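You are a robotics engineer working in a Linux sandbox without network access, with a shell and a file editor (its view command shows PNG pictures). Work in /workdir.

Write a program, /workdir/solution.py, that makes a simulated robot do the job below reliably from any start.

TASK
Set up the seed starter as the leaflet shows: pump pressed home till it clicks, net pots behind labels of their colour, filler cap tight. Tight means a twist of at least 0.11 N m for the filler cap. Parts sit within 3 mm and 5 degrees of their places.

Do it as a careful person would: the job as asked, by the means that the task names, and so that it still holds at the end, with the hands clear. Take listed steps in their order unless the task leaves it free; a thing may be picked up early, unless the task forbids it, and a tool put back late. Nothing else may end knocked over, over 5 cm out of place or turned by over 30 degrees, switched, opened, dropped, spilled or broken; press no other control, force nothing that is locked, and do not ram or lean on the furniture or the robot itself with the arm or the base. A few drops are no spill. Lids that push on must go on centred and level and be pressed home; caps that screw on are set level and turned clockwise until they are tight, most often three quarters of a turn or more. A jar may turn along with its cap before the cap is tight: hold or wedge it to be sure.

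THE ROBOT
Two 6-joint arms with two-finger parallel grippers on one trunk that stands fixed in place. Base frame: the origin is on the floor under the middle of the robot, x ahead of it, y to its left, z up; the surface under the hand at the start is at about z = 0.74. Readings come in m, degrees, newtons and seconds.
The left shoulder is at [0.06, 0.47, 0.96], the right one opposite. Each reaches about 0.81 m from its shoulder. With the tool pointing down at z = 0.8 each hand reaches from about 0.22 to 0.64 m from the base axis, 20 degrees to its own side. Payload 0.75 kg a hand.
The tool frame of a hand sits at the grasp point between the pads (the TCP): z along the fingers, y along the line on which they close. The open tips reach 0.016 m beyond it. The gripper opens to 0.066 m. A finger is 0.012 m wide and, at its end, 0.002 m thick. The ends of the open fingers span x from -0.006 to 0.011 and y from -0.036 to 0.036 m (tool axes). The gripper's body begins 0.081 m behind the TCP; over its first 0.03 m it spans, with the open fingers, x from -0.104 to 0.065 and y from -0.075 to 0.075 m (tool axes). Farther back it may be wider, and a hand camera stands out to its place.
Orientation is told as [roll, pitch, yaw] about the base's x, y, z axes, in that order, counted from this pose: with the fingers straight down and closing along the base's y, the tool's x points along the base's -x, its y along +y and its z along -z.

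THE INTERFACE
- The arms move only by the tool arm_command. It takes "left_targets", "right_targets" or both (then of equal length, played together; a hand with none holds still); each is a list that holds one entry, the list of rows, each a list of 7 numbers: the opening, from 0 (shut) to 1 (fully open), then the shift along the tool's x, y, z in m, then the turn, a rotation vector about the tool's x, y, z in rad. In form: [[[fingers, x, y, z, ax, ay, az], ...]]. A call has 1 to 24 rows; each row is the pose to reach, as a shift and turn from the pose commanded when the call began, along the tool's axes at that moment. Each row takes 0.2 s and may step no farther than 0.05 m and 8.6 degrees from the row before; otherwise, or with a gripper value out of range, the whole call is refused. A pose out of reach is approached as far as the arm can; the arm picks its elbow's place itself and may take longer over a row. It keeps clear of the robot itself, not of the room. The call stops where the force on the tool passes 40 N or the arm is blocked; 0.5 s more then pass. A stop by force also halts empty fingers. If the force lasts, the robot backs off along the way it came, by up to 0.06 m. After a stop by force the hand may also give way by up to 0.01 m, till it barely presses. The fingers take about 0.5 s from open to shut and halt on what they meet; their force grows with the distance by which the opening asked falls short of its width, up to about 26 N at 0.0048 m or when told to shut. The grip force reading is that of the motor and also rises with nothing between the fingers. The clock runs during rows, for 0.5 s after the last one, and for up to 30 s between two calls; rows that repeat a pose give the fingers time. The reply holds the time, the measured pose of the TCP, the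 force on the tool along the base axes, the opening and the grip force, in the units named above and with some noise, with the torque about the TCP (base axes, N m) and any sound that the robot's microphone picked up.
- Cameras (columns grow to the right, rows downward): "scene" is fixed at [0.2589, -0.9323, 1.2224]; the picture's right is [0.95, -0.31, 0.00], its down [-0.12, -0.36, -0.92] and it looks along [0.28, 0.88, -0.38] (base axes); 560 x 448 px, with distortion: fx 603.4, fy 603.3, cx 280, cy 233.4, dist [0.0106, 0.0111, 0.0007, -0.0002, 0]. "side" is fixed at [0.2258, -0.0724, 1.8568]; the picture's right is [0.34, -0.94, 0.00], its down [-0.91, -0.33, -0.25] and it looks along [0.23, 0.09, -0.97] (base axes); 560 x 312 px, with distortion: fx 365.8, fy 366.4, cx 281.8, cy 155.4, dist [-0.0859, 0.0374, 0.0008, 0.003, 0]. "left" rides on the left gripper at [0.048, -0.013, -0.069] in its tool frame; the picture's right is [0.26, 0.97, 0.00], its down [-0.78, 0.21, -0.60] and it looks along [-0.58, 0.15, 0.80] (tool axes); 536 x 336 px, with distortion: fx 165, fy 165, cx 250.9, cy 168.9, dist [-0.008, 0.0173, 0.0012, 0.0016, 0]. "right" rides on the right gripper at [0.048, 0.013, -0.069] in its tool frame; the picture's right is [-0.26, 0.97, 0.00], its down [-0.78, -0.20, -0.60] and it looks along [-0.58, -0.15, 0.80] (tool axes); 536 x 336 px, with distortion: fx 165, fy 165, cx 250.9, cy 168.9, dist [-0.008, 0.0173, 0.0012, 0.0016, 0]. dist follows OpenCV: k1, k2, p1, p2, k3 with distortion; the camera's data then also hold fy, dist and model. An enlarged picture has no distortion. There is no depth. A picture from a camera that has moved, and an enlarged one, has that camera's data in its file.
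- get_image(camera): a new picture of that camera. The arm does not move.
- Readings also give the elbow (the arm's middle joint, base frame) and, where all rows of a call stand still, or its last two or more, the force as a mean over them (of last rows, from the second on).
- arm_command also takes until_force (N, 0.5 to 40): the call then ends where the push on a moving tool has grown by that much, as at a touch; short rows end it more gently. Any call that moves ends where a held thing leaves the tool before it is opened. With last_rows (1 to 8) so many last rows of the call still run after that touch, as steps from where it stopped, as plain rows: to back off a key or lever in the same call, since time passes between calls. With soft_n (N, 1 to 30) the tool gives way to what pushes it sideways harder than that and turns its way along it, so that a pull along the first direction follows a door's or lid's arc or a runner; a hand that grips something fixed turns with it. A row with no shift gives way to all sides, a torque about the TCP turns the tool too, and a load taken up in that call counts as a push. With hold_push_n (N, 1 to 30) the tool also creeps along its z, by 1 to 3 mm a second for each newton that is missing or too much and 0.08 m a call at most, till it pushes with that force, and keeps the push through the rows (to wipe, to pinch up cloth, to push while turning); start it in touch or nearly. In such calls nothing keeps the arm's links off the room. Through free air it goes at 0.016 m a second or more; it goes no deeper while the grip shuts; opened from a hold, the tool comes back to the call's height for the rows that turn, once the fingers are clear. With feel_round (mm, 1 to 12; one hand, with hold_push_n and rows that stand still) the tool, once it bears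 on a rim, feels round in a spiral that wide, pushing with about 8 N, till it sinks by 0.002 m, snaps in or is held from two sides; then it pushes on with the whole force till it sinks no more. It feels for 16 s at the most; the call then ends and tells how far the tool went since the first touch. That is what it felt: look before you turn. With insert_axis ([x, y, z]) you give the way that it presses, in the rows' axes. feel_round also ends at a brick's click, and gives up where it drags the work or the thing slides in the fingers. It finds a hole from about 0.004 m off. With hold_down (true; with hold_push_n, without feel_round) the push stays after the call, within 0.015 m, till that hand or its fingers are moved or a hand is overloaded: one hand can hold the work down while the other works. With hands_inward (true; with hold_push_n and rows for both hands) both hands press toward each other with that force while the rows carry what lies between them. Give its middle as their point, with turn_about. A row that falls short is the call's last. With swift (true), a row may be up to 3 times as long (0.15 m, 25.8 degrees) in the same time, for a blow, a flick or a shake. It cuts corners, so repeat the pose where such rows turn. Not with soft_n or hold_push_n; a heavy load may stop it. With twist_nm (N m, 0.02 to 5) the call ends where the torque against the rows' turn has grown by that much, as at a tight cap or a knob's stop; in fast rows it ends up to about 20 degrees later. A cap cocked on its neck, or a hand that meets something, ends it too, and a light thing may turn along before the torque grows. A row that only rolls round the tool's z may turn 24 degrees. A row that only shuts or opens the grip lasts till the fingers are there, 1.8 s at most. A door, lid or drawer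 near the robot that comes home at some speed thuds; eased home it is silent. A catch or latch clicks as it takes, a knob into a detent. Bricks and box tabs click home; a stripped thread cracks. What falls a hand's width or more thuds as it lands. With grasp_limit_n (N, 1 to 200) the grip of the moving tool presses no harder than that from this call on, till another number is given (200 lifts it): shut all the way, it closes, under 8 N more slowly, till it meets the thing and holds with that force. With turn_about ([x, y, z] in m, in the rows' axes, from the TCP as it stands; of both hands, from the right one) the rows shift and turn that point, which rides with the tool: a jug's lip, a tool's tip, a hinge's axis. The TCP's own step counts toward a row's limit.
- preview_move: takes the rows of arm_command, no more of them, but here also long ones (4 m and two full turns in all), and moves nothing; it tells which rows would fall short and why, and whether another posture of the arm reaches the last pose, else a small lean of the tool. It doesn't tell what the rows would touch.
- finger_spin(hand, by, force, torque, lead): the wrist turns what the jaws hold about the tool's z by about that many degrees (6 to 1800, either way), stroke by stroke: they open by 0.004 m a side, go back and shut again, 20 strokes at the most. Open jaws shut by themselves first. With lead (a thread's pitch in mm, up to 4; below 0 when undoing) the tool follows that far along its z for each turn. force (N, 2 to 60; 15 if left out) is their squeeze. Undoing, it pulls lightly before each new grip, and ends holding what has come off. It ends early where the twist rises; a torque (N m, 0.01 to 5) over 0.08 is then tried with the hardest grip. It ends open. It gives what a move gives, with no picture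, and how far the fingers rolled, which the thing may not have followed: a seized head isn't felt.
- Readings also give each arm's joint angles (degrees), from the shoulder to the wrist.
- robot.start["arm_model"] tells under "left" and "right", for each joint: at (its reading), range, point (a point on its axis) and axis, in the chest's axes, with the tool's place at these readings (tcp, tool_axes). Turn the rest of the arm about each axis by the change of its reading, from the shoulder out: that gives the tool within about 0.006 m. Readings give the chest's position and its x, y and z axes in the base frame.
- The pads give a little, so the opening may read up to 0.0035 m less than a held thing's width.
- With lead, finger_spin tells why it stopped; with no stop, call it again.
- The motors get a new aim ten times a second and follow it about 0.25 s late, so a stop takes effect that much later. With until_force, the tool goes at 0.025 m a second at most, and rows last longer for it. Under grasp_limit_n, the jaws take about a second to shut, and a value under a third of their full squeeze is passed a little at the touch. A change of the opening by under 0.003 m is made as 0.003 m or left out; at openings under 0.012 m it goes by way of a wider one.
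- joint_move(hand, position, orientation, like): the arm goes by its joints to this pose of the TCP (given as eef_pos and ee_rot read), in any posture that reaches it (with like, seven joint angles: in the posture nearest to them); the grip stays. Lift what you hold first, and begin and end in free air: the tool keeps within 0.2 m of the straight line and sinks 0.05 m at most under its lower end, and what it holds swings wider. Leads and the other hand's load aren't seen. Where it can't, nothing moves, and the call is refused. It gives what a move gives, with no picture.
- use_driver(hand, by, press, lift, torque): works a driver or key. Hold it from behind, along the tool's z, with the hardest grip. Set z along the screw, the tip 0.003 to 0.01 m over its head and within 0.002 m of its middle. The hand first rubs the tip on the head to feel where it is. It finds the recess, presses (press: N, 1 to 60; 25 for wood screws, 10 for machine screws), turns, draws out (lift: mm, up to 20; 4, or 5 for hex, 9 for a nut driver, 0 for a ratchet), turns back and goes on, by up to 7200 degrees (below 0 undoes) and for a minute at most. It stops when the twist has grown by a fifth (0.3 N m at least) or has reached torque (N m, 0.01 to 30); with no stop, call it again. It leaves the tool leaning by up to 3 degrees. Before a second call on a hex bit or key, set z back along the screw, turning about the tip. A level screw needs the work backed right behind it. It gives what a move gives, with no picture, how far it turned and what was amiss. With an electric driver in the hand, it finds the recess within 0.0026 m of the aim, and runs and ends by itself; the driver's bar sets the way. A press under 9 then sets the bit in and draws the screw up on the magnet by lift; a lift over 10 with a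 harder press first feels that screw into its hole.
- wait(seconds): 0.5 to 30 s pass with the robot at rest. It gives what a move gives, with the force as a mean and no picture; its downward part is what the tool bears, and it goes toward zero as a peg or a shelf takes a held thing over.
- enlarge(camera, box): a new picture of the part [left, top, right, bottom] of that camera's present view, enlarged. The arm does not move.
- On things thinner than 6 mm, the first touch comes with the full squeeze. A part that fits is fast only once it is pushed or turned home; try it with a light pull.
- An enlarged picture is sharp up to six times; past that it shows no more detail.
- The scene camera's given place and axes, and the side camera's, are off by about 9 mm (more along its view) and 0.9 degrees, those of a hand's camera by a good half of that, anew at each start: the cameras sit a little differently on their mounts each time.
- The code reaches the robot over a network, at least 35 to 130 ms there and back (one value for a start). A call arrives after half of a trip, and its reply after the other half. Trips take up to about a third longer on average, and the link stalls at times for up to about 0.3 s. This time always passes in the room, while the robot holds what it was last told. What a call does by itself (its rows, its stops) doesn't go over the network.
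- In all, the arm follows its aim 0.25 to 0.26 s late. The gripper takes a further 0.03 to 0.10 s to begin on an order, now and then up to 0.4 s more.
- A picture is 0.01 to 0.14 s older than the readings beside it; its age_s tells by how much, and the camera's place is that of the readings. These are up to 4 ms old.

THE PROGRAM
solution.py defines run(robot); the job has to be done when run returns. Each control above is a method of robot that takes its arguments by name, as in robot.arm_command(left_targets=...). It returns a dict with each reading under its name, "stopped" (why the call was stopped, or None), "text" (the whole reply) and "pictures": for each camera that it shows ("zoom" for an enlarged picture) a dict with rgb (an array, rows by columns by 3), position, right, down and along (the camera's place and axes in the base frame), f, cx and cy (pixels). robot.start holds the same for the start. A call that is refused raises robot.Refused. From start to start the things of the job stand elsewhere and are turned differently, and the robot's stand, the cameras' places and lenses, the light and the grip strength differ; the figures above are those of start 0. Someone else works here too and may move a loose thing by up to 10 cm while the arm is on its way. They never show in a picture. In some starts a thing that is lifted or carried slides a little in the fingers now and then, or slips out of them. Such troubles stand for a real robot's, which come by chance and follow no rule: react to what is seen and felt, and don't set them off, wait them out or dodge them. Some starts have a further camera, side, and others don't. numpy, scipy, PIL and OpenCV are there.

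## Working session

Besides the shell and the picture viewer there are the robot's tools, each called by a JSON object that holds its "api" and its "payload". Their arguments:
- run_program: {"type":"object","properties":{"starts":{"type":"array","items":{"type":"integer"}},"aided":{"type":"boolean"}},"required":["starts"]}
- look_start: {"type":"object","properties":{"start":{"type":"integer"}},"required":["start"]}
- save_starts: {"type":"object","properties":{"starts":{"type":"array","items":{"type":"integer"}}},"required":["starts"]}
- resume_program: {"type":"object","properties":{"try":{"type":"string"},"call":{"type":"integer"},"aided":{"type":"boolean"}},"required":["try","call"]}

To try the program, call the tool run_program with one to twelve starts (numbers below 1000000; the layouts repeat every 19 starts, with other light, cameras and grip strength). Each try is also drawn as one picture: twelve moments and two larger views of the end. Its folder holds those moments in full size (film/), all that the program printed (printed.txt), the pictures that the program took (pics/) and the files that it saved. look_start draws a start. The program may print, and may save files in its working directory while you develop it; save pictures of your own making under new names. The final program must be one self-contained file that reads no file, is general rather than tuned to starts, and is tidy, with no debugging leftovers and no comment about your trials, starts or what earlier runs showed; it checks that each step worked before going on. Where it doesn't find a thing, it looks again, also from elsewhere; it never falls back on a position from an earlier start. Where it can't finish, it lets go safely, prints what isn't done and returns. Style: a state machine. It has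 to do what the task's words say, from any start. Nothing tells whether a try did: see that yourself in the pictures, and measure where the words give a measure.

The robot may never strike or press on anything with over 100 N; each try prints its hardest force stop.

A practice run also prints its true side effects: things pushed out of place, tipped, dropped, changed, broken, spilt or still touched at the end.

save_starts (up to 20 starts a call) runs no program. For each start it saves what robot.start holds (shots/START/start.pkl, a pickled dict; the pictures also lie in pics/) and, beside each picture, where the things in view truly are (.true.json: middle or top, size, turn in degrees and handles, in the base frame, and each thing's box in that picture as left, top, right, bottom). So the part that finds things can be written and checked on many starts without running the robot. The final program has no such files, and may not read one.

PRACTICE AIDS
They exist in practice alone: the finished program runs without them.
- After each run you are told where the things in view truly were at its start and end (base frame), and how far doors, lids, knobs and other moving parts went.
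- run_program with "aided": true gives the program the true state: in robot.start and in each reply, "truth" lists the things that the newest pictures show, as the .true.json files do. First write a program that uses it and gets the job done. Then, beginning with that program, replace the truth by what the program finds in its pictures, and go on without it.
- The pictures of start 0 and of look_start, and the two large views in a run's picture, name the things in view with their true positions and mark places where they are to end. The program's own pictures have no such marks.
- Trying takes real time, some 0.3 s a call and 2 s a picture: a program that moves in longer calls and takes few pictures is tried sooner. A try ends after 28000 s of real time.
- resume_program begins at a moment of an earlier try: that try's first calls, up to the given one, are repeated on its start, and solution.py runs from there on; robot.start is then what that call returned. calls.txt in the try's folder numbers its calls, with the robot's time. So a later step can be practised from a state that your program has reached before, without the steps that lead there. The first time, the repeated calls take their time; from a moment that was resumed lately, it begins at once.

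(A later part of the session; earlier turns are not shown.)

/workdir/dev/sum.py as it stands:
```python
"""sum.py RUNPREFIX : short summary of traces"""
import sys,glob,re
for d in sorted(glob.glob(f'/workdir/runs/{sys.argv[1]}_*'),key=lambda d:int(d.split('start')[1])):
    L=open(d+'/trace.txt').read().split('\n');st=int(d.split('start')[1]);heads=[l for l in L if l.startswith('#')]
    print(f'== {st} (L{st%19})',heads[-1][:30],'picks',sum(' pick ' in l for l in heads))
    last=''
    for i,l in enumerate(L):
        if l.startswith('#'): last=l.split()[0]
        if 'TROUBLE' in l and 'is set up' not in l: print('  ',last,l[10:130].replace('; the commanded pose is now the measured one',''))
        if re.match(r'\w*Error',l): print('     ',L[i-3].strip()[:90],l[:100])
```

{"api": "run_program", "payload": {"starts": [19,22,26,27,32,33], "aided": true}}

```text
start 19: the program ran to its end; ended at 996 s after 572 calls; force stops 0; side effects: none; picture: runs/021_start19/film.png
truly, at the start (base frame, m): seed starter tank middle [0.577, -0.04, 0.791], turned -90.0 degrees; grow deck middle [0.44, -0.04, 0.756], turned -90.0 degrees; green net pot middle [0.51, 0.215, 0.77], turned -90.0 degrees; peat cone middle [0.66, 0.12, 0.772], turned -112.0 degrees; sprouting dome middle [0.255, -0.226, 0.759], turned -157.0 degrees; purple net pot middle [0.498, 0.295, 0.77], turned -123.0 degrees; peat cone middle [0.456, 0.362, 0.764], turned 35.0 degrees; sprouting dome middle [0.297, -0.13, 0.759], turned -33.0 degrees; orange net pot middle [0.504, 0.156, 0.77], turned -5.0 degrees; peat cone middle [0.585, 0.327, 0.772], turned 133.0 degrees; sprouting dome middle [0.468, -0.262, 0.767], turned -84.0 degrees; lamp post middle [0.525, -0.22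, 0.819], turned -90.0 degrees; lamp hood middle [0.589, -0.38, 0.759], turned 72.0 degrees; water pump middle [0.435, 0.135, 0.771], turned -90.0 degrees; filler cap middle [0.435, 0.225, 0.756], turned -90.0 degrees; green potting mat middle [0.545, -0.04, 0.751], turned -90.0 degrees
truly, at the end (base frame, m): seed starter tank middle [0.3, 0.002, 0.783], turned -89.0 degrees; grow deck middle [0.279, 0.001, 0.804], turned 91.0 degrees; green net pot middle [0.278, 0.066, 0.803], turned 45.0 degrees; peat cone middle [0.277, 0.066, 0.808], turned 165.0 degrees; sprouting dome middle [0.255, -0.226, 0.759], turned -157.0 degrees; purple net pot middle [0.279, 0.0, 0.803], turned -164.0 degrees; peat cone middle [0.278, -0.001, 0.808], turned 113.0 degrees; sprouting dome middle [0.437, -0.359, 0.767], turned -44.0 degrees; orange net pot middle [0.28, -0.063, 0.803], turned -31.0 degrees; peat cone middle [0.585, 0.327, 0.772], turned 133.0 degrees; sprouting dome middle [0.468, -0.262, 0.767], turned -84.0 degrees; lamp post middle [0.524, -0.22, 0.819], turned -90.0 degrees; lamp hood middle [0.589, -0.38, 0.759], turned 72.0 degrees; water pump middle [0.279, -0.03, 0.771], turned -122.0 degrees; filler cap middle [0.435, 0.225, 0.756], turned -90.0 degrees

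start 22: the program ran to its end; ended at 605 s after 372 calls; force stops 10, the hardest at 52 N; side effects: none; picture: runs/021_start22/film.png
truly, at the start (base frame, m): seed starter tank middle [0.609, -0.052, 0.791], turned -84.0 degrees; grow deck middle [0.35, 0.007, 0.754], turned -151.0 degrees; green net pot middle [0.51, 0.215, 0.77], turned -90.0 degrees; peat cone middle [0.647, 0.139, 0.772], turned -17.0 degrees; sprouting dome middle [0.294, -0.137, 0.759], turned 100.0 degrees; purple net pot middle [0.51, 0.29, 0.77], turned -90.0 degrees; peat cone middle [0.44, 0.378, 0.752], turned 0.0 degrees; sprouting dome middle [0.438, -0.176, 0.767], turned -137.0 degrees; orange net pot middle [0.51, 0.14, 0.77], turned -90.0 degrees; peat cone middle [0.65, 0.217, 0.772], turned -35.0 degrees; sprouting dome middle [0.412, -0.393, 0.767], turned -96.0 degrees; lamp post middle [0.525, -0.22, 0.819], turned -90.0 degrees; lamp hood middle [0.631, -0.406, 0.759], turned -100.0 degrees; water pump middle [0.418, 0.141, 0.763], turned -5.0 degrees; filler cap middle [0.435, 0.225, 0.756], turned -90.0 degrees; green potting mat middle [0.545, -0.04, 0.751], turned -90.0 degrees
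truly, at the end (base frame, m): seed starter tank middle [0.267, 0.033, 0.783], turned -93.0 degrees; grow deck middle [0.6, 0.401, 0.748], turned -180.0 degrees; green net pot middle [0.51, 0.215, 0.77], turned -90.0 degrees; peat cone middle [0.647, 0.139, 0.772], turned -17.0 degrees; sprouting dome middle [0.44, -0.28, 0.767], turned 46.0 degrees; purple net pot middle [0.51, 0.29, 0.77], turned -90.0 degrees; peat cone middle [0.44, 0.378, 0.752], turned 0.0 degrees; sprouting dome middle [0.343, -0.241, 0.759], turned 150.0 degrees; orange net pot middle [0.51, 0.14, 0.77], turned -90.0 degrees; peat cone middle [0.65, 0.217, 0.772], turned -36.0 degrees; sprouting dome middle [0.412, -0.393, 0.767], turned -96.0 degrees; lamp post middle [0.525, -0.22, 0.819], turned -90.0 degrees; lamp hood middle [0.631, -0.406, 0.759], turned -100.0 degrees; water pump middle [0.363, 0.279, 0.755], turned -30.0 degrees; filler cap middle [0.435, 0.225, 0.756], turned -90.0 degrees

start 26: the program ran to its end; ended at 1069 s after 765 calls; force stops 0; side effects: none; picture: runs/021_start26/film.png
truly, at the start (base frame, m): seed starter tank middle [0.579, -0.013, 0.791], turned 174.0 degrees; grow deck middle [0.346, -0.041, 0.753], turned -52.0 degrees; green net pot middle [0.51, 0.215, 0.77], turned -90.0 degrees; peat cone middle [0.673, -0.157, 0.772], turned 52.0 degrees; sprouting dome middle [0.304, -0.194, 0.759], turned 62.0 degrees; purple net pot middle [0.51, 0.29, 0.77], turned -90.0 degrees; peat cone middle [0.624, 0.196, 0.772], turned 156.0 degrees; sprouting dome middle [0.303, -0.291, 0.759], turned -36.0 degrees; orange net pot middle [0.506, 0.152, 0.77], turned -60.0 degrees; peat cone middle [0.607, 0.381, 0.752], turned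 -5.0 degrees; sprouting dome middle [0.302, -0.398, 0.759], turned -4.0 degrees; lamp post middle [0.525, -0.22, 0.819], turned -90.0 degrees; lamp hood middle [0.617, -0.398, 0.759], turned -59.0 degrees; water pump middle [0.435, 0.135, 0.771], turned -90.0 degrees; filler cap middle [0.435, 0.225, 0.756], turned -90.0 degrees; green potting mat middle [0.545, -0.04, 0.751], turned -90.0 degrees
truly, at the end (base frame, m): seed starter tank middle [0.305, -0.008, 0.783], turned 98.0 degrees; grow deck middle [0.327, -0.005, 0.804], turned -83.0 degrees; green net pot middle [0.335, -0.068, 0.803], turned -70.0 degrees; peat cone middle [0.326, -0.006, 0.808], turned 36.0 degrees; sprouting dome middle [0.334, -0.069, 0.832], turned 36.0 degrees; purple net pot middle [0.327, -0.006, 0.803], turned -172.0 degrees; peat cone middle [0.334, -0.068, 0.808], turned 105.0 degrees; sprouting dome middle [0.328, -0.006, 0.832], turned -139.0 degrees; orange net pot middle [0.319, 0.059, 0.803], turned 25.0 degrees; peat cone middle [0.32, 0.057, 0.808], turned 85.0 degrees; sprouting dome middle [0.319, 0.059, 0.832], turned -99.0 degrees; lamp post middle [0.264, -0.013, 0.873], turned -82.0 degrees; lamp hood middle [0.307, -0.007, 0.929], turned 98.0 degrees; water pump middle [0.323, 0.026, 0.771], turned 82.0 degrees; filler cap middle [0.279, -0.1, 0.81], turned -96.0 degrees

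start 27: the program ran to its end; ended at 1115 s after 801 calls; force stops 0; side effects: none; picture: runs/021_start27/film.png
truly, at the start (base frame, m): seed starter tank middle [0.583, -0.059, 0.791], turned 91.0 degrees; grow deck middle [0.378, 0.004, 0.755], turned -49.0 degrees; green net pot middle [0.498, 0.229, 0.77], turned 122.0 degrees; peat cone middle [0.635, 0.166, 0.772], turned -164.0 degrees; sprouting dome middle [0.459, -0.415, 0.767], turned -58.0 degrees; purple net pot middle [0.51, 0.29, 0.77], turned -90.0 degrees; peat cone middle [0.612, 0.285, 0.772], turned 101.0 degrees; sprouting dome middle [0.34, -0.142, 0.759], turned 180.0 degrees; orange net pot middle [0.522, 0.134, 0.77], turned 144.0 degrees; peat cone middle [0.564, 0.273, 0.772], turned -23.0 degrees; sprouting dome middle [0.332, -0.387, 0.759], turned -6.0 degrees; lamp post middle [0.525, -0.22, 0.819], turned -90.0 degrees; lamp hood middle [0.647, -0.389, 0.759], turned -51.0 degrees; water pump middle [0.435, 0.135, 0.771], turned -90.0 degrees; filler cap middle [0.435, 0.225, 0.756], turned -90.0 degrees; green potting mat middle [0.545, -0.04, 0.751], turned -90.0 degrees
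truly, at the end (base frame, m): seed starter tank middle [0.314, -0.012, 0.783], turned 91.0 degrees; grow deck middle [0.336, -0.012, 0.804], turned -89.0 degrees; green net pot middle [0.337, -0.076, 0.803], turned -171.0 degrees; peat cone middle [0.337, -0.075, 0.808], turned 149.0 degrees; sprouting dome middle [0.336, 0.054, 0.832], turned -86.0 degrees; purple net pot middle [0.335, -0.012, 0.803], turned -20.0 degrees; peat cone middle [0.336, 0.053, 0.808], turned -54.0 degrees; sprouting dome middle [0.337, -0.076, 0.832], turned -94.0 degrees; orange net pot middle [0.335, 0.053, 0.803], turned 143.0 degrees; peat cone middle [0.335, -0.012, 0.808], turned -102.0 degrees; sprouting dome middle [0.335, -0.012, 0.832], turned -100.0 degrees; lamp post middle [0.272, -0.013, 0.873], turned -89.0 degrees; lamp hood middle [0.316, -0.012, 0.929], turned 91.0 degrees; water pump middle [0.335, 0.02, 0.771], turned -101.0 degrees; filler cap middle [0.277, -0.101, 0.81], turned 145.0 degrees

start 32: the program ran to its end; ended at 509 s after 328 calls; force stops 0; side effects: none; picture: runs/021_start32/film.png
truly, at the start (base frame, m): seed starter tank middle [0.629, -0.063, 0.791], turned -93.0 degrees; grow deck middle [0.413, -0.022, 0.756], turned 171.0 degrees; green net pot middle [0.51, 0.215, 0.77], turned -90.0 degrees; peat cone middle [0.512, 0.057, 0.772], turned -126.0 degrees; sprouting dome middle [0.341, -0.248, 0.759], turned -97.0 degrees; purple net pot middle [0.51, 0.29, 0.77], turned -90.0 degrees; peat cone middle [0.677, 0.285, 0.772], turned -119.0 degrees; sprouting dome middle [0.468, -0.289, 0.767], turned 157.0 degrees; orange net pot middle [0.51, 0.14, 0.77], turned -90.0 degrees; peat cone middle [0.604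, 0.318, 0.772], turned 68.0 degrees; sprouting dome middle [0.261, -0.306, 0.759], turned -126.0 degrees; lamp post middle [0.525, -0.22, 0.819], turned -90.0 degrees; lamp hood middle [0.621, -0.336, 0.759], turned -88.0 degrees; water pump middle [0.422, 0.137, 0.763], turned 79.0 degrees; filler cap middle [0.435, 0.225, 0.756], turned -90.0 degrees; green potting mat middle [0.545, -0.04, 0.751], turned -90.0 degrees
truly, at the end (base frame, m): seed starter tank middle [0.692, 0.004, 0.791], turned -89.0 degrees; grow deck middle [0.316, -0.42, 0.748], turned 60.0 degrees; green net pot middle [0.553, 0.273, 0.77], turned -86.0 degrees; peat cone middle [0.336, 0.239, 0.764], turned 136.0 degrees; sprouting dome middle [0.341, -0.248, 0.759], turned -97.0 degrees; purple net pot middle [0.548, 0.347, 0.77], turned -86.0 degrees; peat cone middle [0.715, 0.355, 0.772], turned -115.0 degrees; sprouting dome middle [0.548, -0.233, 0.767], turned 161.0 degrees; orange net pot middle [0.559, 0.198, 0.77], turned -86.0 degrees; peat cone middle [0.64, 0.382, 0.772], turned 72.0 degrees; sprouting dome middle [0.261, -0.306, 0.759], turned -126.0 degrees; lamp post middle [0.612, -0.146, 0.822], turned -84.0 degrees; lamp hood middle [0.703, -0.269, 0.759], turned -84.0 degrees; water pump middle [0.466, 0.189, 0.763], turned 173.0 degrees; filler cap middle [0.478, 0.277, 0.756], turned -86.0 degrees

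start 33: the program ran to its end; ended at 771 s after 508 calls; force stops 0; side effects: none; picture: runs/021_start33/film.png
truly, at the start (base frame, m): seed starter tank middle [0.554, 0.039, 0.791], turned 158.0 degrees; grow deck middle [0.326, 0.154, 0.748], turned -93.0 degrees; green net pot middle [0.574, 0.268, 0.77], turned 57.0 degrees; peat cone middle [0.579, -0.105, 0.772], turned 11.0 degrees; sprouting dome middle [0.504, -0.118, 0.767], turned 22.0 degrees; purple net pot middle [0.56, 0.34, 0.77], turned -90.0 degrees; peat cone middle [0.596, 0.412, 0.764], turned -149.0 degrees; sprouting dome middle [0.373, -0.329, 0.759], turned -77.0 degrees; orange net pot middle [0.56, 0.19, 0.77], turned -90.0 degrees; peat cone middle [0.679, 0.366, 0.772], turned 141.0 degrees; sprouting dome middle [0.272, -0.156, 0.759], turned -129.0 degrees; lamp post middle [0.575, -0.17, 0.819], turned -90.0 degrees; lamp hood middle [0.534, -0.325, 0.759], turned 96.0 degrees; water pump middle [0.485, 0.185, 0.771], turned -90.0 degrees; filler cap middle [0.485, 0.275, 0.756], turned -90.0 degrees
truly, at the end (base frame, m): seed starter tank middle [0.299, 0.009, 0.783], turned 87.0 degrees; grow deck middle [0.32, 0.009, 0.804], turned -93.0 degrees; green net pot middle [0.317, -0.056, 0.803], turned 53.0 degrees; peat cone middle [0.579, -0.105, 0.772], turned 11.0 degrees; sprouting dome middle [0.504, -0.118, 0.767], turned 23.0 degrees; purple net pot middle [0.321, 0.008, 0.803], turned -174.0 degrees; peat cone middle [0.596, 0.412, 0.764], turned -149.0 degrees; sprouting dome middle [0.373, -0.329, 0.759], turned -77.0 degrees; orange net pot middle [0.56, 0.19, 0.77], turned -90.0 degrees; peat cone middle [0.679, 0.366, 0.772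], turned 141.0 degrees; sprouting dome middle [0.272, -0.156, 0.759], turned -129.0 degrees; lamp post middle [0.575, -0.17, 0.819], turned -90.0 degrees; lamp hood middle [0.534, -0.325, 0.759], turned 96.0 degrees; water pump middle [0.323, 0.04, 0.771], turned -107.0 degrees; filler cap middle [0.485, 0.275, 0.756], turned -90.0 degrees
```

```bash
cd /workdir; python3 dev/sum.py 021
```

```text
== 19 (L0) #569 t984 finish peat cone  picks 9
   #389 check: the peat cone is not seen in its place
   #417 plan: no way to move the peat cone
   #435 check: 'NoneType' object has no attribute 'arm'
      File "solution.py", line 2177, in check AttributeError: 'NoneType' object has no attribute 'arm'
   #453 plan: no way to move the peat cone
   #473 plan: no way to move the peat cone
   #491 check: 'NoneType' object has no attribute 'arm'
      File "solution.py", line 2177, in check AttributeError: 'NoneType' object has no attribute 'arm'
   #509 plan: no way to move the peat cone
   #529 plan: no way to move the peat cone
   #549 plan: no way to move the peat cone
   #569 plan: no way to move the peat cone
   #569 Not fitted: peat cone, peat cone, dome, dome, dome, filler cap, lamp post, lamp hood
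== 22 (L3) #368 t599 finish pump  picks 14
   #216 pick: the left hand was stopped: stopped in row 7 (left hand): the force on the tool passed its limit at 48 N (the readi
   #230 pick: the left hand was stopped: stopped in row 7 (left hand): the force on the tool passed its limit at 49 N (the readi
   #244 pick: the left hand was stopped: stopped in row 7 (left hand): the force on the tool passed its limit at 52 N (the readi
   #258 pick: the left hand was stopped: stopped in row 7 (left hand): the force on the tool passed its limit at 50 N (the readi
   #272 pick: the left hand was stopped: stopped in row 7 (left hand): the force on the tool passed its limit at 50 N (the readi
   #290 pick: the left hand was stopped: stopped in row 7 (left hand): the force on the tool passed its limit at 48 N (the readi
   #308 pick: the left hand was stopped: stopped in row 7 (left hand): the force on the tool passed its limit at 45 N (the readi
   #326 pick: the left hand was stopped: stopped in row 7 (left hand): the force on the tool passed its limit at 47 N (the readi
   #344 pick: the left hand was stopped: stopped in row 7 (left hand): the force on the tool passed its limit at 47 N (the readi
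   #362 pick: the left hand was stopped: stopped in row 7 (left hand): the force on the tool passed its limit at 49 N (the readi
   #368 Not fitted: pump, deck, green net pot, purple net pot, orange net pot, peat cone, peat cone, peat cone, dome, dome, dome
== 26 (L7) #763 t1063 finish lamp hood  picks 17
== 27 (L8) #799 t1109 finish lamp hood  picks 17
== 32 (L13) #326 t497 finish   picks 3
   #172 carry: the left arm was stopped on its way: stopped in row 5 (left hand): the held thing left the tool; the commanded po
   #239 pull_tank: the tank is not where it was
   #243 find_tank: the tank was not found
   #326 pull_tank: no hand can take hold of the tank
   #326 pull_tank: no hand can take hold of the tank
   #326 pull_tank: no hand can take hold of the tank
   #326 pull_tank: no hand can take hold of the tank
   #326 pull_tank: no hand can take hold of the tank
   #326 pull_tank: no hand can take hold of the tank
   #326 pull_tank: no hand can take hold of the tank
   #326 Not fitted: any part
== 33 (L14) #505 t759 finish purple net po picks 6
   #305 check: the purple net pot is not seen in its place
   #360 check: the purple net pot is not seen in its place
   #386 plan: no way to move the purple net pot
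   #403 plan: no way to move the purple net pot
   #420 plan: no way to move the purple net pot
   #437 plan: no way to move the purple net pot
   #454 plan: no way to move the purple net pot
   #471 plan: no way to move the purple net pot
   #488 plan: no way to move the purple net pot
   #505 plan: no way to move the purple net pot
   #505 Not fitted: purple net pot, orange net pot, peat cone, peat cone, peat cone, dome, dome, dome, filler cap, lamp post, la
```

```bash
cd /workdir; wc -l src/m*.py; ls dev; ls runs | tail -20
```

```text
    27 src/m0_head.py
    85 src/m1_geometry.py
   146 src/m2_shapes.py
   192 src/m3_kinds.py
   230 src/m4_arm.py
   160 src/m5_world.py
   132 src/m6_views.py
   169 src/m7_fitting.py
   190 src/m8_finding.py
   182 src/m9_planning.py
   130 src/ma_looking.py
   210 src/mb_handling.py
   401 src/mc_job.py
  2254 total
cal_old.py
data.py
ed.py
fitlib.py
go.sh
mont.py
p1.py
plot.py
rep.py
s1.py
shape.py
sum.py
t1.py
t10.py
t11.py
t12.py
t13.py
t14.py
t15.py
t2.py
t3.py
t4.py
t5.py
t6.py
t7.py
t8.py
t9.py
tankm.py
u1.py
u2.py
u3.py
u4.py
u5.py
u6.py
u7.py
x1.py
x2.py
x3.py
x4.py
x5.py
x6.py
x7.py
x8.py
x_base.py
015_start19
015_start22
015_start26
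015_start27
016_start19
017_start19
018_start19
019_start19
019_start22
019_start26
019_start28
020_start19
020_start26
020_start28
021_start19
021_start22
021_start26
021_start27
021_start32
021_start33
```

```bash
cd /workdir; cat src/mc_job.py
```

```text
# --------------------------------------------------------------------- the state machine

TRIES_PER_STEP, TRIES_IN_ALL = 10, 45


class Job:
    """The state machine. Each state is a method that does one step and returns the next state."""

    def __init__(self, robot):
        self.arms = [Arm(robot, side) for side in ("left", "right")]
        self.world, self.calibration = World(self.arms), Calibration(self.arms)
        self.views, self.slots, self.labels = [], [], None
        self.tank = self.tank_way = None
        self.tank_seen = self.tank_just_seen = False
        self.part = self.slot = self.move = None
        self.troubles = []
        self.state = "wake"

    def step(self):
        try:
            self.state = getattr(self, self.state)()
        except Exception as trouble:
            print(f"{self.state}: {trouble}")
            self.troubles.append(self.slot)
            spent = self.troubles.count(self.slot) >= TRIES_PER_STEP or len(self.troubles) >= TRIES_IN_ALL
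            self.state = "done" if self.state == "finish" else "finish" if spent else "recover"

    # Getting to know the table.

    def wake(self):
        """Each hand camera finds its own fingers, and so its place on the hand."""
        for arm in self.arms:
            for turn in (0, 35, -35):
                self.world.travel(arm, REST_POSTURE + np.eye(6)[5] * turn * DEG)
                sighting = sight_fingers(snap(arm, apply(arm.hand(), -12 * MM * UP), 0.08))
                if sighting.match > 0.65:
                    self.calibration.add(sighting, of_tank=False)
                    break
        return "survey_table"

    def survey_table(self):
        self.views = survey(self.world, unit(UP - [0.15 * len(self.troubles), 0, 0]))
        for arm in self.arms:
            arm.colour_cast = colour_cast([view for view in self.views if view.arm is arm])
        return "find_parts" if self.tank_seen else "find_tank"

    def find_tank(self):
        """Tries the places where the tank was or seems to be, and calibrates the arms on it."""
        if self.tank:
            self.world.things.remove(self.tank)
            guesses = [self.tank.pose] + [poses[len(poses) // 4] for poses in Chart(self.world, self.views).guesses(TANK, 4)]
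            self.world.things.append(self.tank)
        else:
            guesses = [poses[len(poses) // 4] for poses in Chart(self.world, self.views).guesses(TANK, 4)]
        for guess in guesses:
            point = apply(guess, TANK.mesh.centre)
            view = look_at(self.world, nearest_arm(self.world, point), point, [0.24, 0.3], 0.25)
            sightings = [sight_tank(view, guess @ turn, [], False) for turn in about(Z, [0, np.pi]) if view]
            if any(sightings):
                best = max(filter(None, sightings), key=lambda sighting: sighting.merit)
                if self.tank is None:
                    self.tank = Thing(TANK, best.pose)
                    self.world.things.append(self.tank)
                self.tank_came_to(best.pose, self.first(view.arm))
                return "read_labels" if self.world.mat else "find_parts"
        raise Trouble("the tank was not found")

    def tank_came_to(self, pose, arms):
        """Takes note that the tank stands about there now, and measures it with these arms."""
        self.tank_seen = False
        self.tank.move_to(self.world.settled(TANK, planar(*pose[:3, 3], yaw_of(pose))))
        level = self.world.mat is None or self.world.rests_level(TANK, self.tank.pose, 8 * MM)
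        self.calibration.new_station(self.tank.pose, *(() if level else (4 * DEG, 4 * MM)))
        count = 3 if self.world.mat else 5
        for arm in arms:
            if not arm.held and self.view_tank(arm, count) < count - 1:
                raise Trouble("the tank was not seen well enough")
        self.tank_seen = self.tank_just_seen = True

    def first(self, arm):
        return sorted(self.arms, key=lambda other: other is not arm)

    def view_tank(self, arm, count):
        """Looks at the tank from several sides, which calibrates the arm; tells how many looks showed it."""
        views, shown = [], 0
        while shown < count and len(views) < count + 3:
            view = look_at(self.world, arm, self.tank.centre, [0.24, 0.3], 0.23, views)
            if view is None:
                break
            views.append(view)
            sighting = sight_tank(view, self.tank.pose, self.world.others(self.tank), shown > 1)
            if sighting:
                self.calibration.add(sighting)
                self.tank.move_to(self.calibration.tank)
                shown += 1
        return shown

    def find_parts(self):
        world, chart = self.world, Chart(self.world, self.views)
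        mat = find_mat(chart)
        if mat is None:
            raise Trouble("the mat was not found")
        leaflet = find_leaflet(chart, mat)
        world.mat, world.table = mat, find_table(chart, leaflet)
        for second_look in (False, True):
            missing = list(KIT)
            for thing in world.others(self.tank):
                missing.remove(thing.kind)
            if missing and second_look:
                self.views += survey(world, unit(UP - [0.5, 0, 0]))
            chart = Chart(world, self.views)
            for kind in dict.fromkeys(missing):
                found = chart.find(kind, missing.count(kind))
                world.things += found
                chart.explain(found)
        holders = [Obstacle(POST_HOLDER, thing.pose) for thing in world.things
                   if thing.kind is POST and lean_of(thing.pose) < 10 * DEG]
        world.fixtures = [TABLE, ROBOT_BASE, mat, leaflet, *holders]
        self.views = []
        return "read_labels"

    def read_labels(self):
        """Reads the colours of the labels, if the tank's front can be seen where it stands."""
        views, votes = [], 0
        toward = unit(UP - self.tank.pose[:3, Y])
        while self.labels is None and len(views) < 3 and (self.tank_placed() or toward[X] < 0.3):
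            point = apply(self.tank.pose, np.array([0, -64, 31]) * MM)
            views.append(look_at(self.world, self.arms[len(views) % 2], point, [0.2, 0.26], 0.18, (), toward, 8))
            if views[-1]:
                votes += label_votes(views[-1], self.tank, self.world.others(self.tank))
                order = votes.argmax(1)
                if len(set(order)) == 3 and (votes.max(1) > 0.1 + 0.7 * votes.sum(1)).all():
                    self.labels = [POT_COLOURS[index] for index in order]
        if not self.tank_placed():
            return "clear_way"
        if self.labels is None:
            raise Trouble("the labels could not be read")
        self.slots = self.slots or leaflet_slots(self.labels)
        return "next_part"

    # Bringing the tank within reach.

    def tank_placed(self):
        off = motion_of(inverse(tank_goal(self.world, self.tank)) @ self.tank.pose)
        return length(off[:2]) < 28 * MM and abs(off[5]) < 12 * DEG and lean_of(self.tank.pose) < 1.2 * DEG

    def clear_way(self):
        self.part = self.slot = None
        plan = plan_tank_way(self.world, self.tank)
        if plan is None:
            raise Trouble("the tank has no way to the front")
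        self.tank_way, blockers = plan
        self.part = next(iter([arm.held for arm in self.arms if arm.held] + blockers), None)
        return "plan" if self.part else "pull_tank"

    def pull_tank(self):
        plan = plan_pull(self.world, self.tank, self.tank_way)
        if plan is None:
            raise Trouble("no hand can take hold of the tank")
        move, count = plan
        arm, opening = move.arm, move.berth.opening(move.grip)
        hover(self.world, arm, self.tank.pose @ move.grip.pose, opening)
        self.watch_tank(arm)
        self.tank_seen = False
        close_on(arm, self.tank.pose @ move.grip.pose, move.grip, TANK.squeeze)
        try:
            slide(arm, self.tank_way[:count] @ move.grip.pose)
        finally:
            self.tank.move_to(arm.hand() @ inverse(move.grip.pose))
        let_go(arm, opening)
        self.tank_came_to(self.tank.pose, self.first(arm))
        return "read_labels"

    def watch_tank(self, arm):
        """Checks the tank's pose in a picture from where the hand is, and sharpens it for work nearby."""
        view, expected = snap(arm, self.tank.centre, 0.2), self.calibration.tank
        near = spread(expected, arm.hand()[:3, 3], 2 * MM, 2 * MM, 0.5 * DEG, 0.5 * DEG)
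        sighting = sight(self.world, view, self.tank, near, 4 * MM, expected)
        moved = length(apply(sighting.pose, TANK.points) - apply(expected, TANK.points)).max()
        if sighting.match > 0.62 and moved < 3 * MM:
            self.calibration.add(sighting)
            self.tank.move_to(sight(self.world, view, self.tank, near / 9, pose=self.calibration.tank).pose)
        elif not (self.tank_just_seen and sighting.match > 0.4):
            self.tank_seen = False
            raise Trouble("the tank is not where it was")
        self.tank_just_seen = False

    # Moving one part.

    def next_part(self):
        self.slot = next((slot for slot in self.slots if slot.thing is None), None)
        if self.slot is None:
            return "inspect"
        loose = [thing for thing in self.world.things if thing.kind is self.slot.kind and thing not in self.tank.riders]
        self.part = min(loose, key=lambda thing: length(thing.centre - self.tank.centre), default=None)
        return "plan" if self.part else "search"

    def seat(self):
        return self.tank.pose @ self.slot.pose

    def plan(self):
        """Chooses the next pick or put: straight to the goal if that is good, else by way of the table."""
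        world, part = self.world, self.part
        on_tank = self.slot and self.tank.distance(part.points).min() < 15 * MM
        berths = [Berth(part.pose, self.slot.rise, 4 * MM) if on_tank else Berth(part.pose)]
        if self.slot:
            berths += [Berth(raised(self.seat(), gap), self.slot.rise - gap, 3 * MM, 400 * gap, gap)
                       for gap in np.arange(0, self.slot.drop + MM, 2 * MM)]
            self.move = plan_move(world, part, berths)
            if self.move is None or self.move.cost > REGRASP_COST + 4:
                self.move = plan_move(world, part, berths + free_berths(world, part))
        else:
            lane = [Obstacle([block(135, 74, 10, 0, 62)], pose) for pose in self.tank_way[::2]]
            self.move = plan_move(world, part, berths + free_berths(world, part, lane, 0.0))
        if self.move is None:
            raise Trouble(f"no way to move the {part.kind.name}")
        return "carry" if self.move.arm.held else "pick"

    def pick(self):
        world, part, move, arm = self.world, self.part, self.move, self.move.arm
        grip = replace(move.grip, pose=inverse(part.pose) @ move.pose @ move.grip.pose)
        hover(world, arm, part.pose @ grip.pose, move.berth.opening(grip))
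        sighting = sight(world, close_up(arm, part), part, resting_spread(world, part.kind, part.pose), 10 * MM)
        if not credible(sighting, part.kind):
            raise Trouble(f"the {part.kind.name} is not where it was")
        part.pose = sighting.pose
        close_on(arm, part.pose @ grip.pose, grip, part.kind.squeeze)
        arm.held, arm.grasp = part, replace(move.grip)
        if not measure_grasp(world, arm):
            arm.held = None
            raise Trouble(f"the {part.kind.name} is not seen in the fingers")
        if self.slot and part.kind in (PUMP, CAP) and move.grip.fits:
            place = inverse(self.seat()) @ part.pose
            if length(place[:2, 3]) < 2.5 * MM and place[Z, 3] < 7.5 * MM and lean_of(place) < 6 * DEG:
                self.move = Move(arm, arm.grasp, Berth(self.seat(), play=3 * MM), part.pose, 0.0)
                return "secure"
        move_freely(arm, raised(arm.hand(), move.berth.rise), 2 * CREEP)
        return "plan"

    def carry(self):
        """Brings the part over the place where it goes, and looks at how it sits in the fingers there."""
        move, arm = self.move, self.move.arm
        give_way(self.world, arm)
        self.world.travel(arm, arm.solve(raised(move.pose, move.berth.rise) @ arm.grasp.pose))
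        if not measure_grasp(self.world, arm, move.berth.snug):
            raise Trouble(f"the {self.part.kind.name} is not seen in the fingers")
        if not np.isfinite(access_cost(self.world, arm, self.part, move.berth, arm.grasp, move.pose[None] @ arm.grasp.pose)):
            return "plan"
        return "fit" if move.berth.snug else "put_down"

    def put_down(self):
        move, arm = self.move, self.move.arm
        set_down(Fitter(self.world, arm, move.pose))
        let_go(arm, move.berth.opening(arm.grasp))
        self.part.pose = self.world.settled(self.part.kind, move.pose)
        return "plan" if self.slot or not np.isfinite(move.berth.toll) else "clear_way"

    def fitter(self):
        """Moves the held part about its seat, turned as the plan has it."""
        twin = about(Z, yaw_of(inverse(self.move.berth.pose) @ self.move.pose))
        return Fitter(self.world, self.move.arm, self.seat() @ twin)

    def fit(self):
        move, arm, slot = self.move, self.move.arm, self.slot
        self.watch_tank(arm)
        fitter, arm.sounds = self.fitter(), ""
        if slot.kind is HOOD:
            self.aim_at_tenon(fitter)
        insert(fitter, slot, move.berth.gap)
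        return "secure"

    def secure(self):
        """Presses the pump home or screws the cap tight, and lets go of whichever part it is."""
        arm, slot = self.move.arm, self.slot
        if slot.kind is PUMP:
            press_home(self.fitter())
        if slot.kind is CAP:
            screw_on(self.fitter())
        slot.secured = True
        let_go(arm, self.move.berth.opening(arm.grasp))
        if slot.kind is CAP:
            self.tank_came_to(self.tank.pose, [arm])
        return "check"

    def aim_at_tenon(self, fitter):
        """The post has play in its socket: holds the hood aside, so that the camera sees where its top is."""
        post, arm = next(thing for thing in self.tank.riders if thing.kind is POST), fitter.arm
        aside = -22 * MM * unit(apply(inverse(fitter.seat), arm.camera()[:3, 3])[:2])
        move_freely(arm, fitter.hand(self.slot.rise, aside))
        near = spread(post.pose, post.pose[:3, 3], 0.5 * MM, 0.5 * MM, DEG, 1.5 * DEG)
        sighting = sight(self.world, snap(arm, apply(post.pose, 0.12 * UP), 0.08), post, near, 3 * MM)
        if credible(sighting, POST):
            post.pose = sighting.pose
        twist = (yaw_of(inverse(fitter.seat) @ post.pose) + np.pi / 2) % np.pi - np.pi / 2
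        tenon = apply(inverse(fitter.seat) @ post.pose, 0.142 * UP)
        fitter.seat = fitter.seat @ planar(tenon[X], tenon[Y], 0.0, twist)

    def check(self):
        """Accepts the part if it is seen in its place, from where the hand is or else from farther away."""
        part, arm = self.part, self.move.arm
        views = [close_up(arm, part)] if length(arm.hand()[:3, 3] - part.centre) < 0.15 else []
        for more in (0, 2):
            views += look_around(self.world, apply(self.seat(), part.kind.mesh.centre), more, 0.1 + part.kind.mesh.radius)
            pose = self.seen_in_place(self.slot, part, views)
            if pose is not None:
                part.pose, self.slot.thing = pose, part
                self.tank.riders.append(part)
                return "next_part"
        raise Trouble(f"the {part.kind.name} is not seen in its place")

    def seen_in_place(self, slot, part, views):
        """The part's pose if the views show it in its place, well within what the task allows; else None."""
        kind, home = part.kind, self.tank.pose @ slot.pose @ (HOOD_DROOP if part.kind is HOOD else np.eye(4))
        centre = apply(home, kind.mesh.centre)
        pose = sight_in_all(self.world, views, part, home, spread(home, centre, 2.5 * MM, 3 * MM, 3 * DEG, 3 * DEG), 5 * MM)
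        if pose is None:
            return None
        turn = motion_of(inverse(home) @ pose)[3:] * [1, 1, bool(kind.symmetry)]
        return pose if length(apply(pose, kind.mesh.centre) - centre) < 2.7 * MM and length(turn) < 4.5 * DEG else None

    # When something has gone wrong, and at the end.

    def recover(self):
        for arm in self.arms:
            withdraw(self.world, arm)
        if self.world.mat is None:
            return "survey_table"
        if not self.tank_seen:
            self.views = survey(self.world) if self.troubles.count(self.slot) > 2 else []
            return "find_tank"
        if self.part is None and self.slot is None:
            return "read_labels"
        return "plan" if self.part and self.world.holder(self.part) else "search"

    def search(self):
        """Finds the current part anew: at its seat if it was near there, or wherever it has gone."""
        world, part, kind = self.world, self.part, self.part.kind if self.part else self.slot.kind
        if part and self.slot and length((part.centre - self.seat()[:3, 3])[:2]) < 60 * MM and self.found_at_seat():
            home = self.slot.secured or kind not in (PUMP, CAP)
            views = look_around(world, part.centre, 2, 0.1 + kind.mesh.radius)
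            return "check" if home and self.seen_in_place(self.slot, part, views) is not None else "plan"
        near, zone = None, []
        if part:
            world.things.remove(part)
            near, height = part.centre, 2 * kind.mesh.centre[Z] / MM
            zone = [Obstacle([rod(120, 0, 10 + height)], shift([*near[:2], TABLE_TOP]))]
        world.fixtures, self.part = world.fixtures + zone, None
        try:
            self.part = hunt(world, kind, near, self.tank)
        finally:
            world.fixtures = [fixture for fixture in world.fixtures if fixture not in zone]
        if self.part is None:
            print(f"search: the {kind.name} was not found")
            return "finish" if self.slot else "clear_way"
        world.things.append(self.part)
        return "plan" if self.slot else "clear_way"

    def found_at_seat(self):
        """Tells whether the part is seen in, on or just beside its seat, and takes note of its pose."""
        part, seat = self.part, self.seat()
        views = look_around(self.world, apply(seat, part.kind.mesh.centre), 3, 0.1 + part.kind.mesh.radius)
        for start in seat, part.pose, raised(seat, self.slot.mouth):
            loose = spread(start, apply(start, part.kind.mesh.centre), 7 * MM, 7 * MM, 10 * DEG, 10 * DEG)
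            pose = sight_in_all(self.world, views, part, start, loose, 12 * MM, 0.6)
            if pose is not None:
                part.pose = pose
                return True
        return False

    def inspect(self):
        """A last look at what can still be seen, in case a later step has upset it."""
        views = look_around(self.world, self.tank.centre + 50 * MM * UP, 4, 0.22)
        for slot in self.slots:
            part, exact = slot.thing, spread(slot.thing.pose, slot.thing.centre, MM, MM, DEG, DEG)
            clear = [view for view in views if sight(self.world, view, part, exact).share > 0.55]
            if slot.kind in (DECK, DOME, CAP, HOOD) and len(clear) > 1 and not any(
                    self.seen_in_place(slot, part, [view]) is not None for view in clear):
                self.tank.riders.remove(part)
                self.slot, self.part, slot.thing = slot, part, None
                raise Trouble(f"the {part.kind.name} is no longer in its place")
        return "finish"

    def finish(self):
        """Puts down what is still held, takes the hands clear and tells what is left undone."""
        undone = [slot.kind.name for slot in self.slots if slot.thing is None] if self.slots else ["any part"]
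        print("Not fitted: " + ", ".join(undone) if undone else "The seed starter is set up.")
        for arm in self.arms:
            withdraw(self.world, arm)
            if arm.held:
                self.part, self.slot = arm.held, None
                self.move = plan_move(self.world, self.part, [Berth(self.part.pose)] + free_berths(self.world, self.part, toll=0.0))
                self.world.travel(arm, arm.solve(raised(self.move.pose, self.move.berth.rise) @ arm.grasp.pose))
                self.put_down()
            self.world.travel(arm, REST_POSTURE)
        return "done"


def run(robot):
    job = Job(robot)
    while job.state != "done":
        job.step()
```

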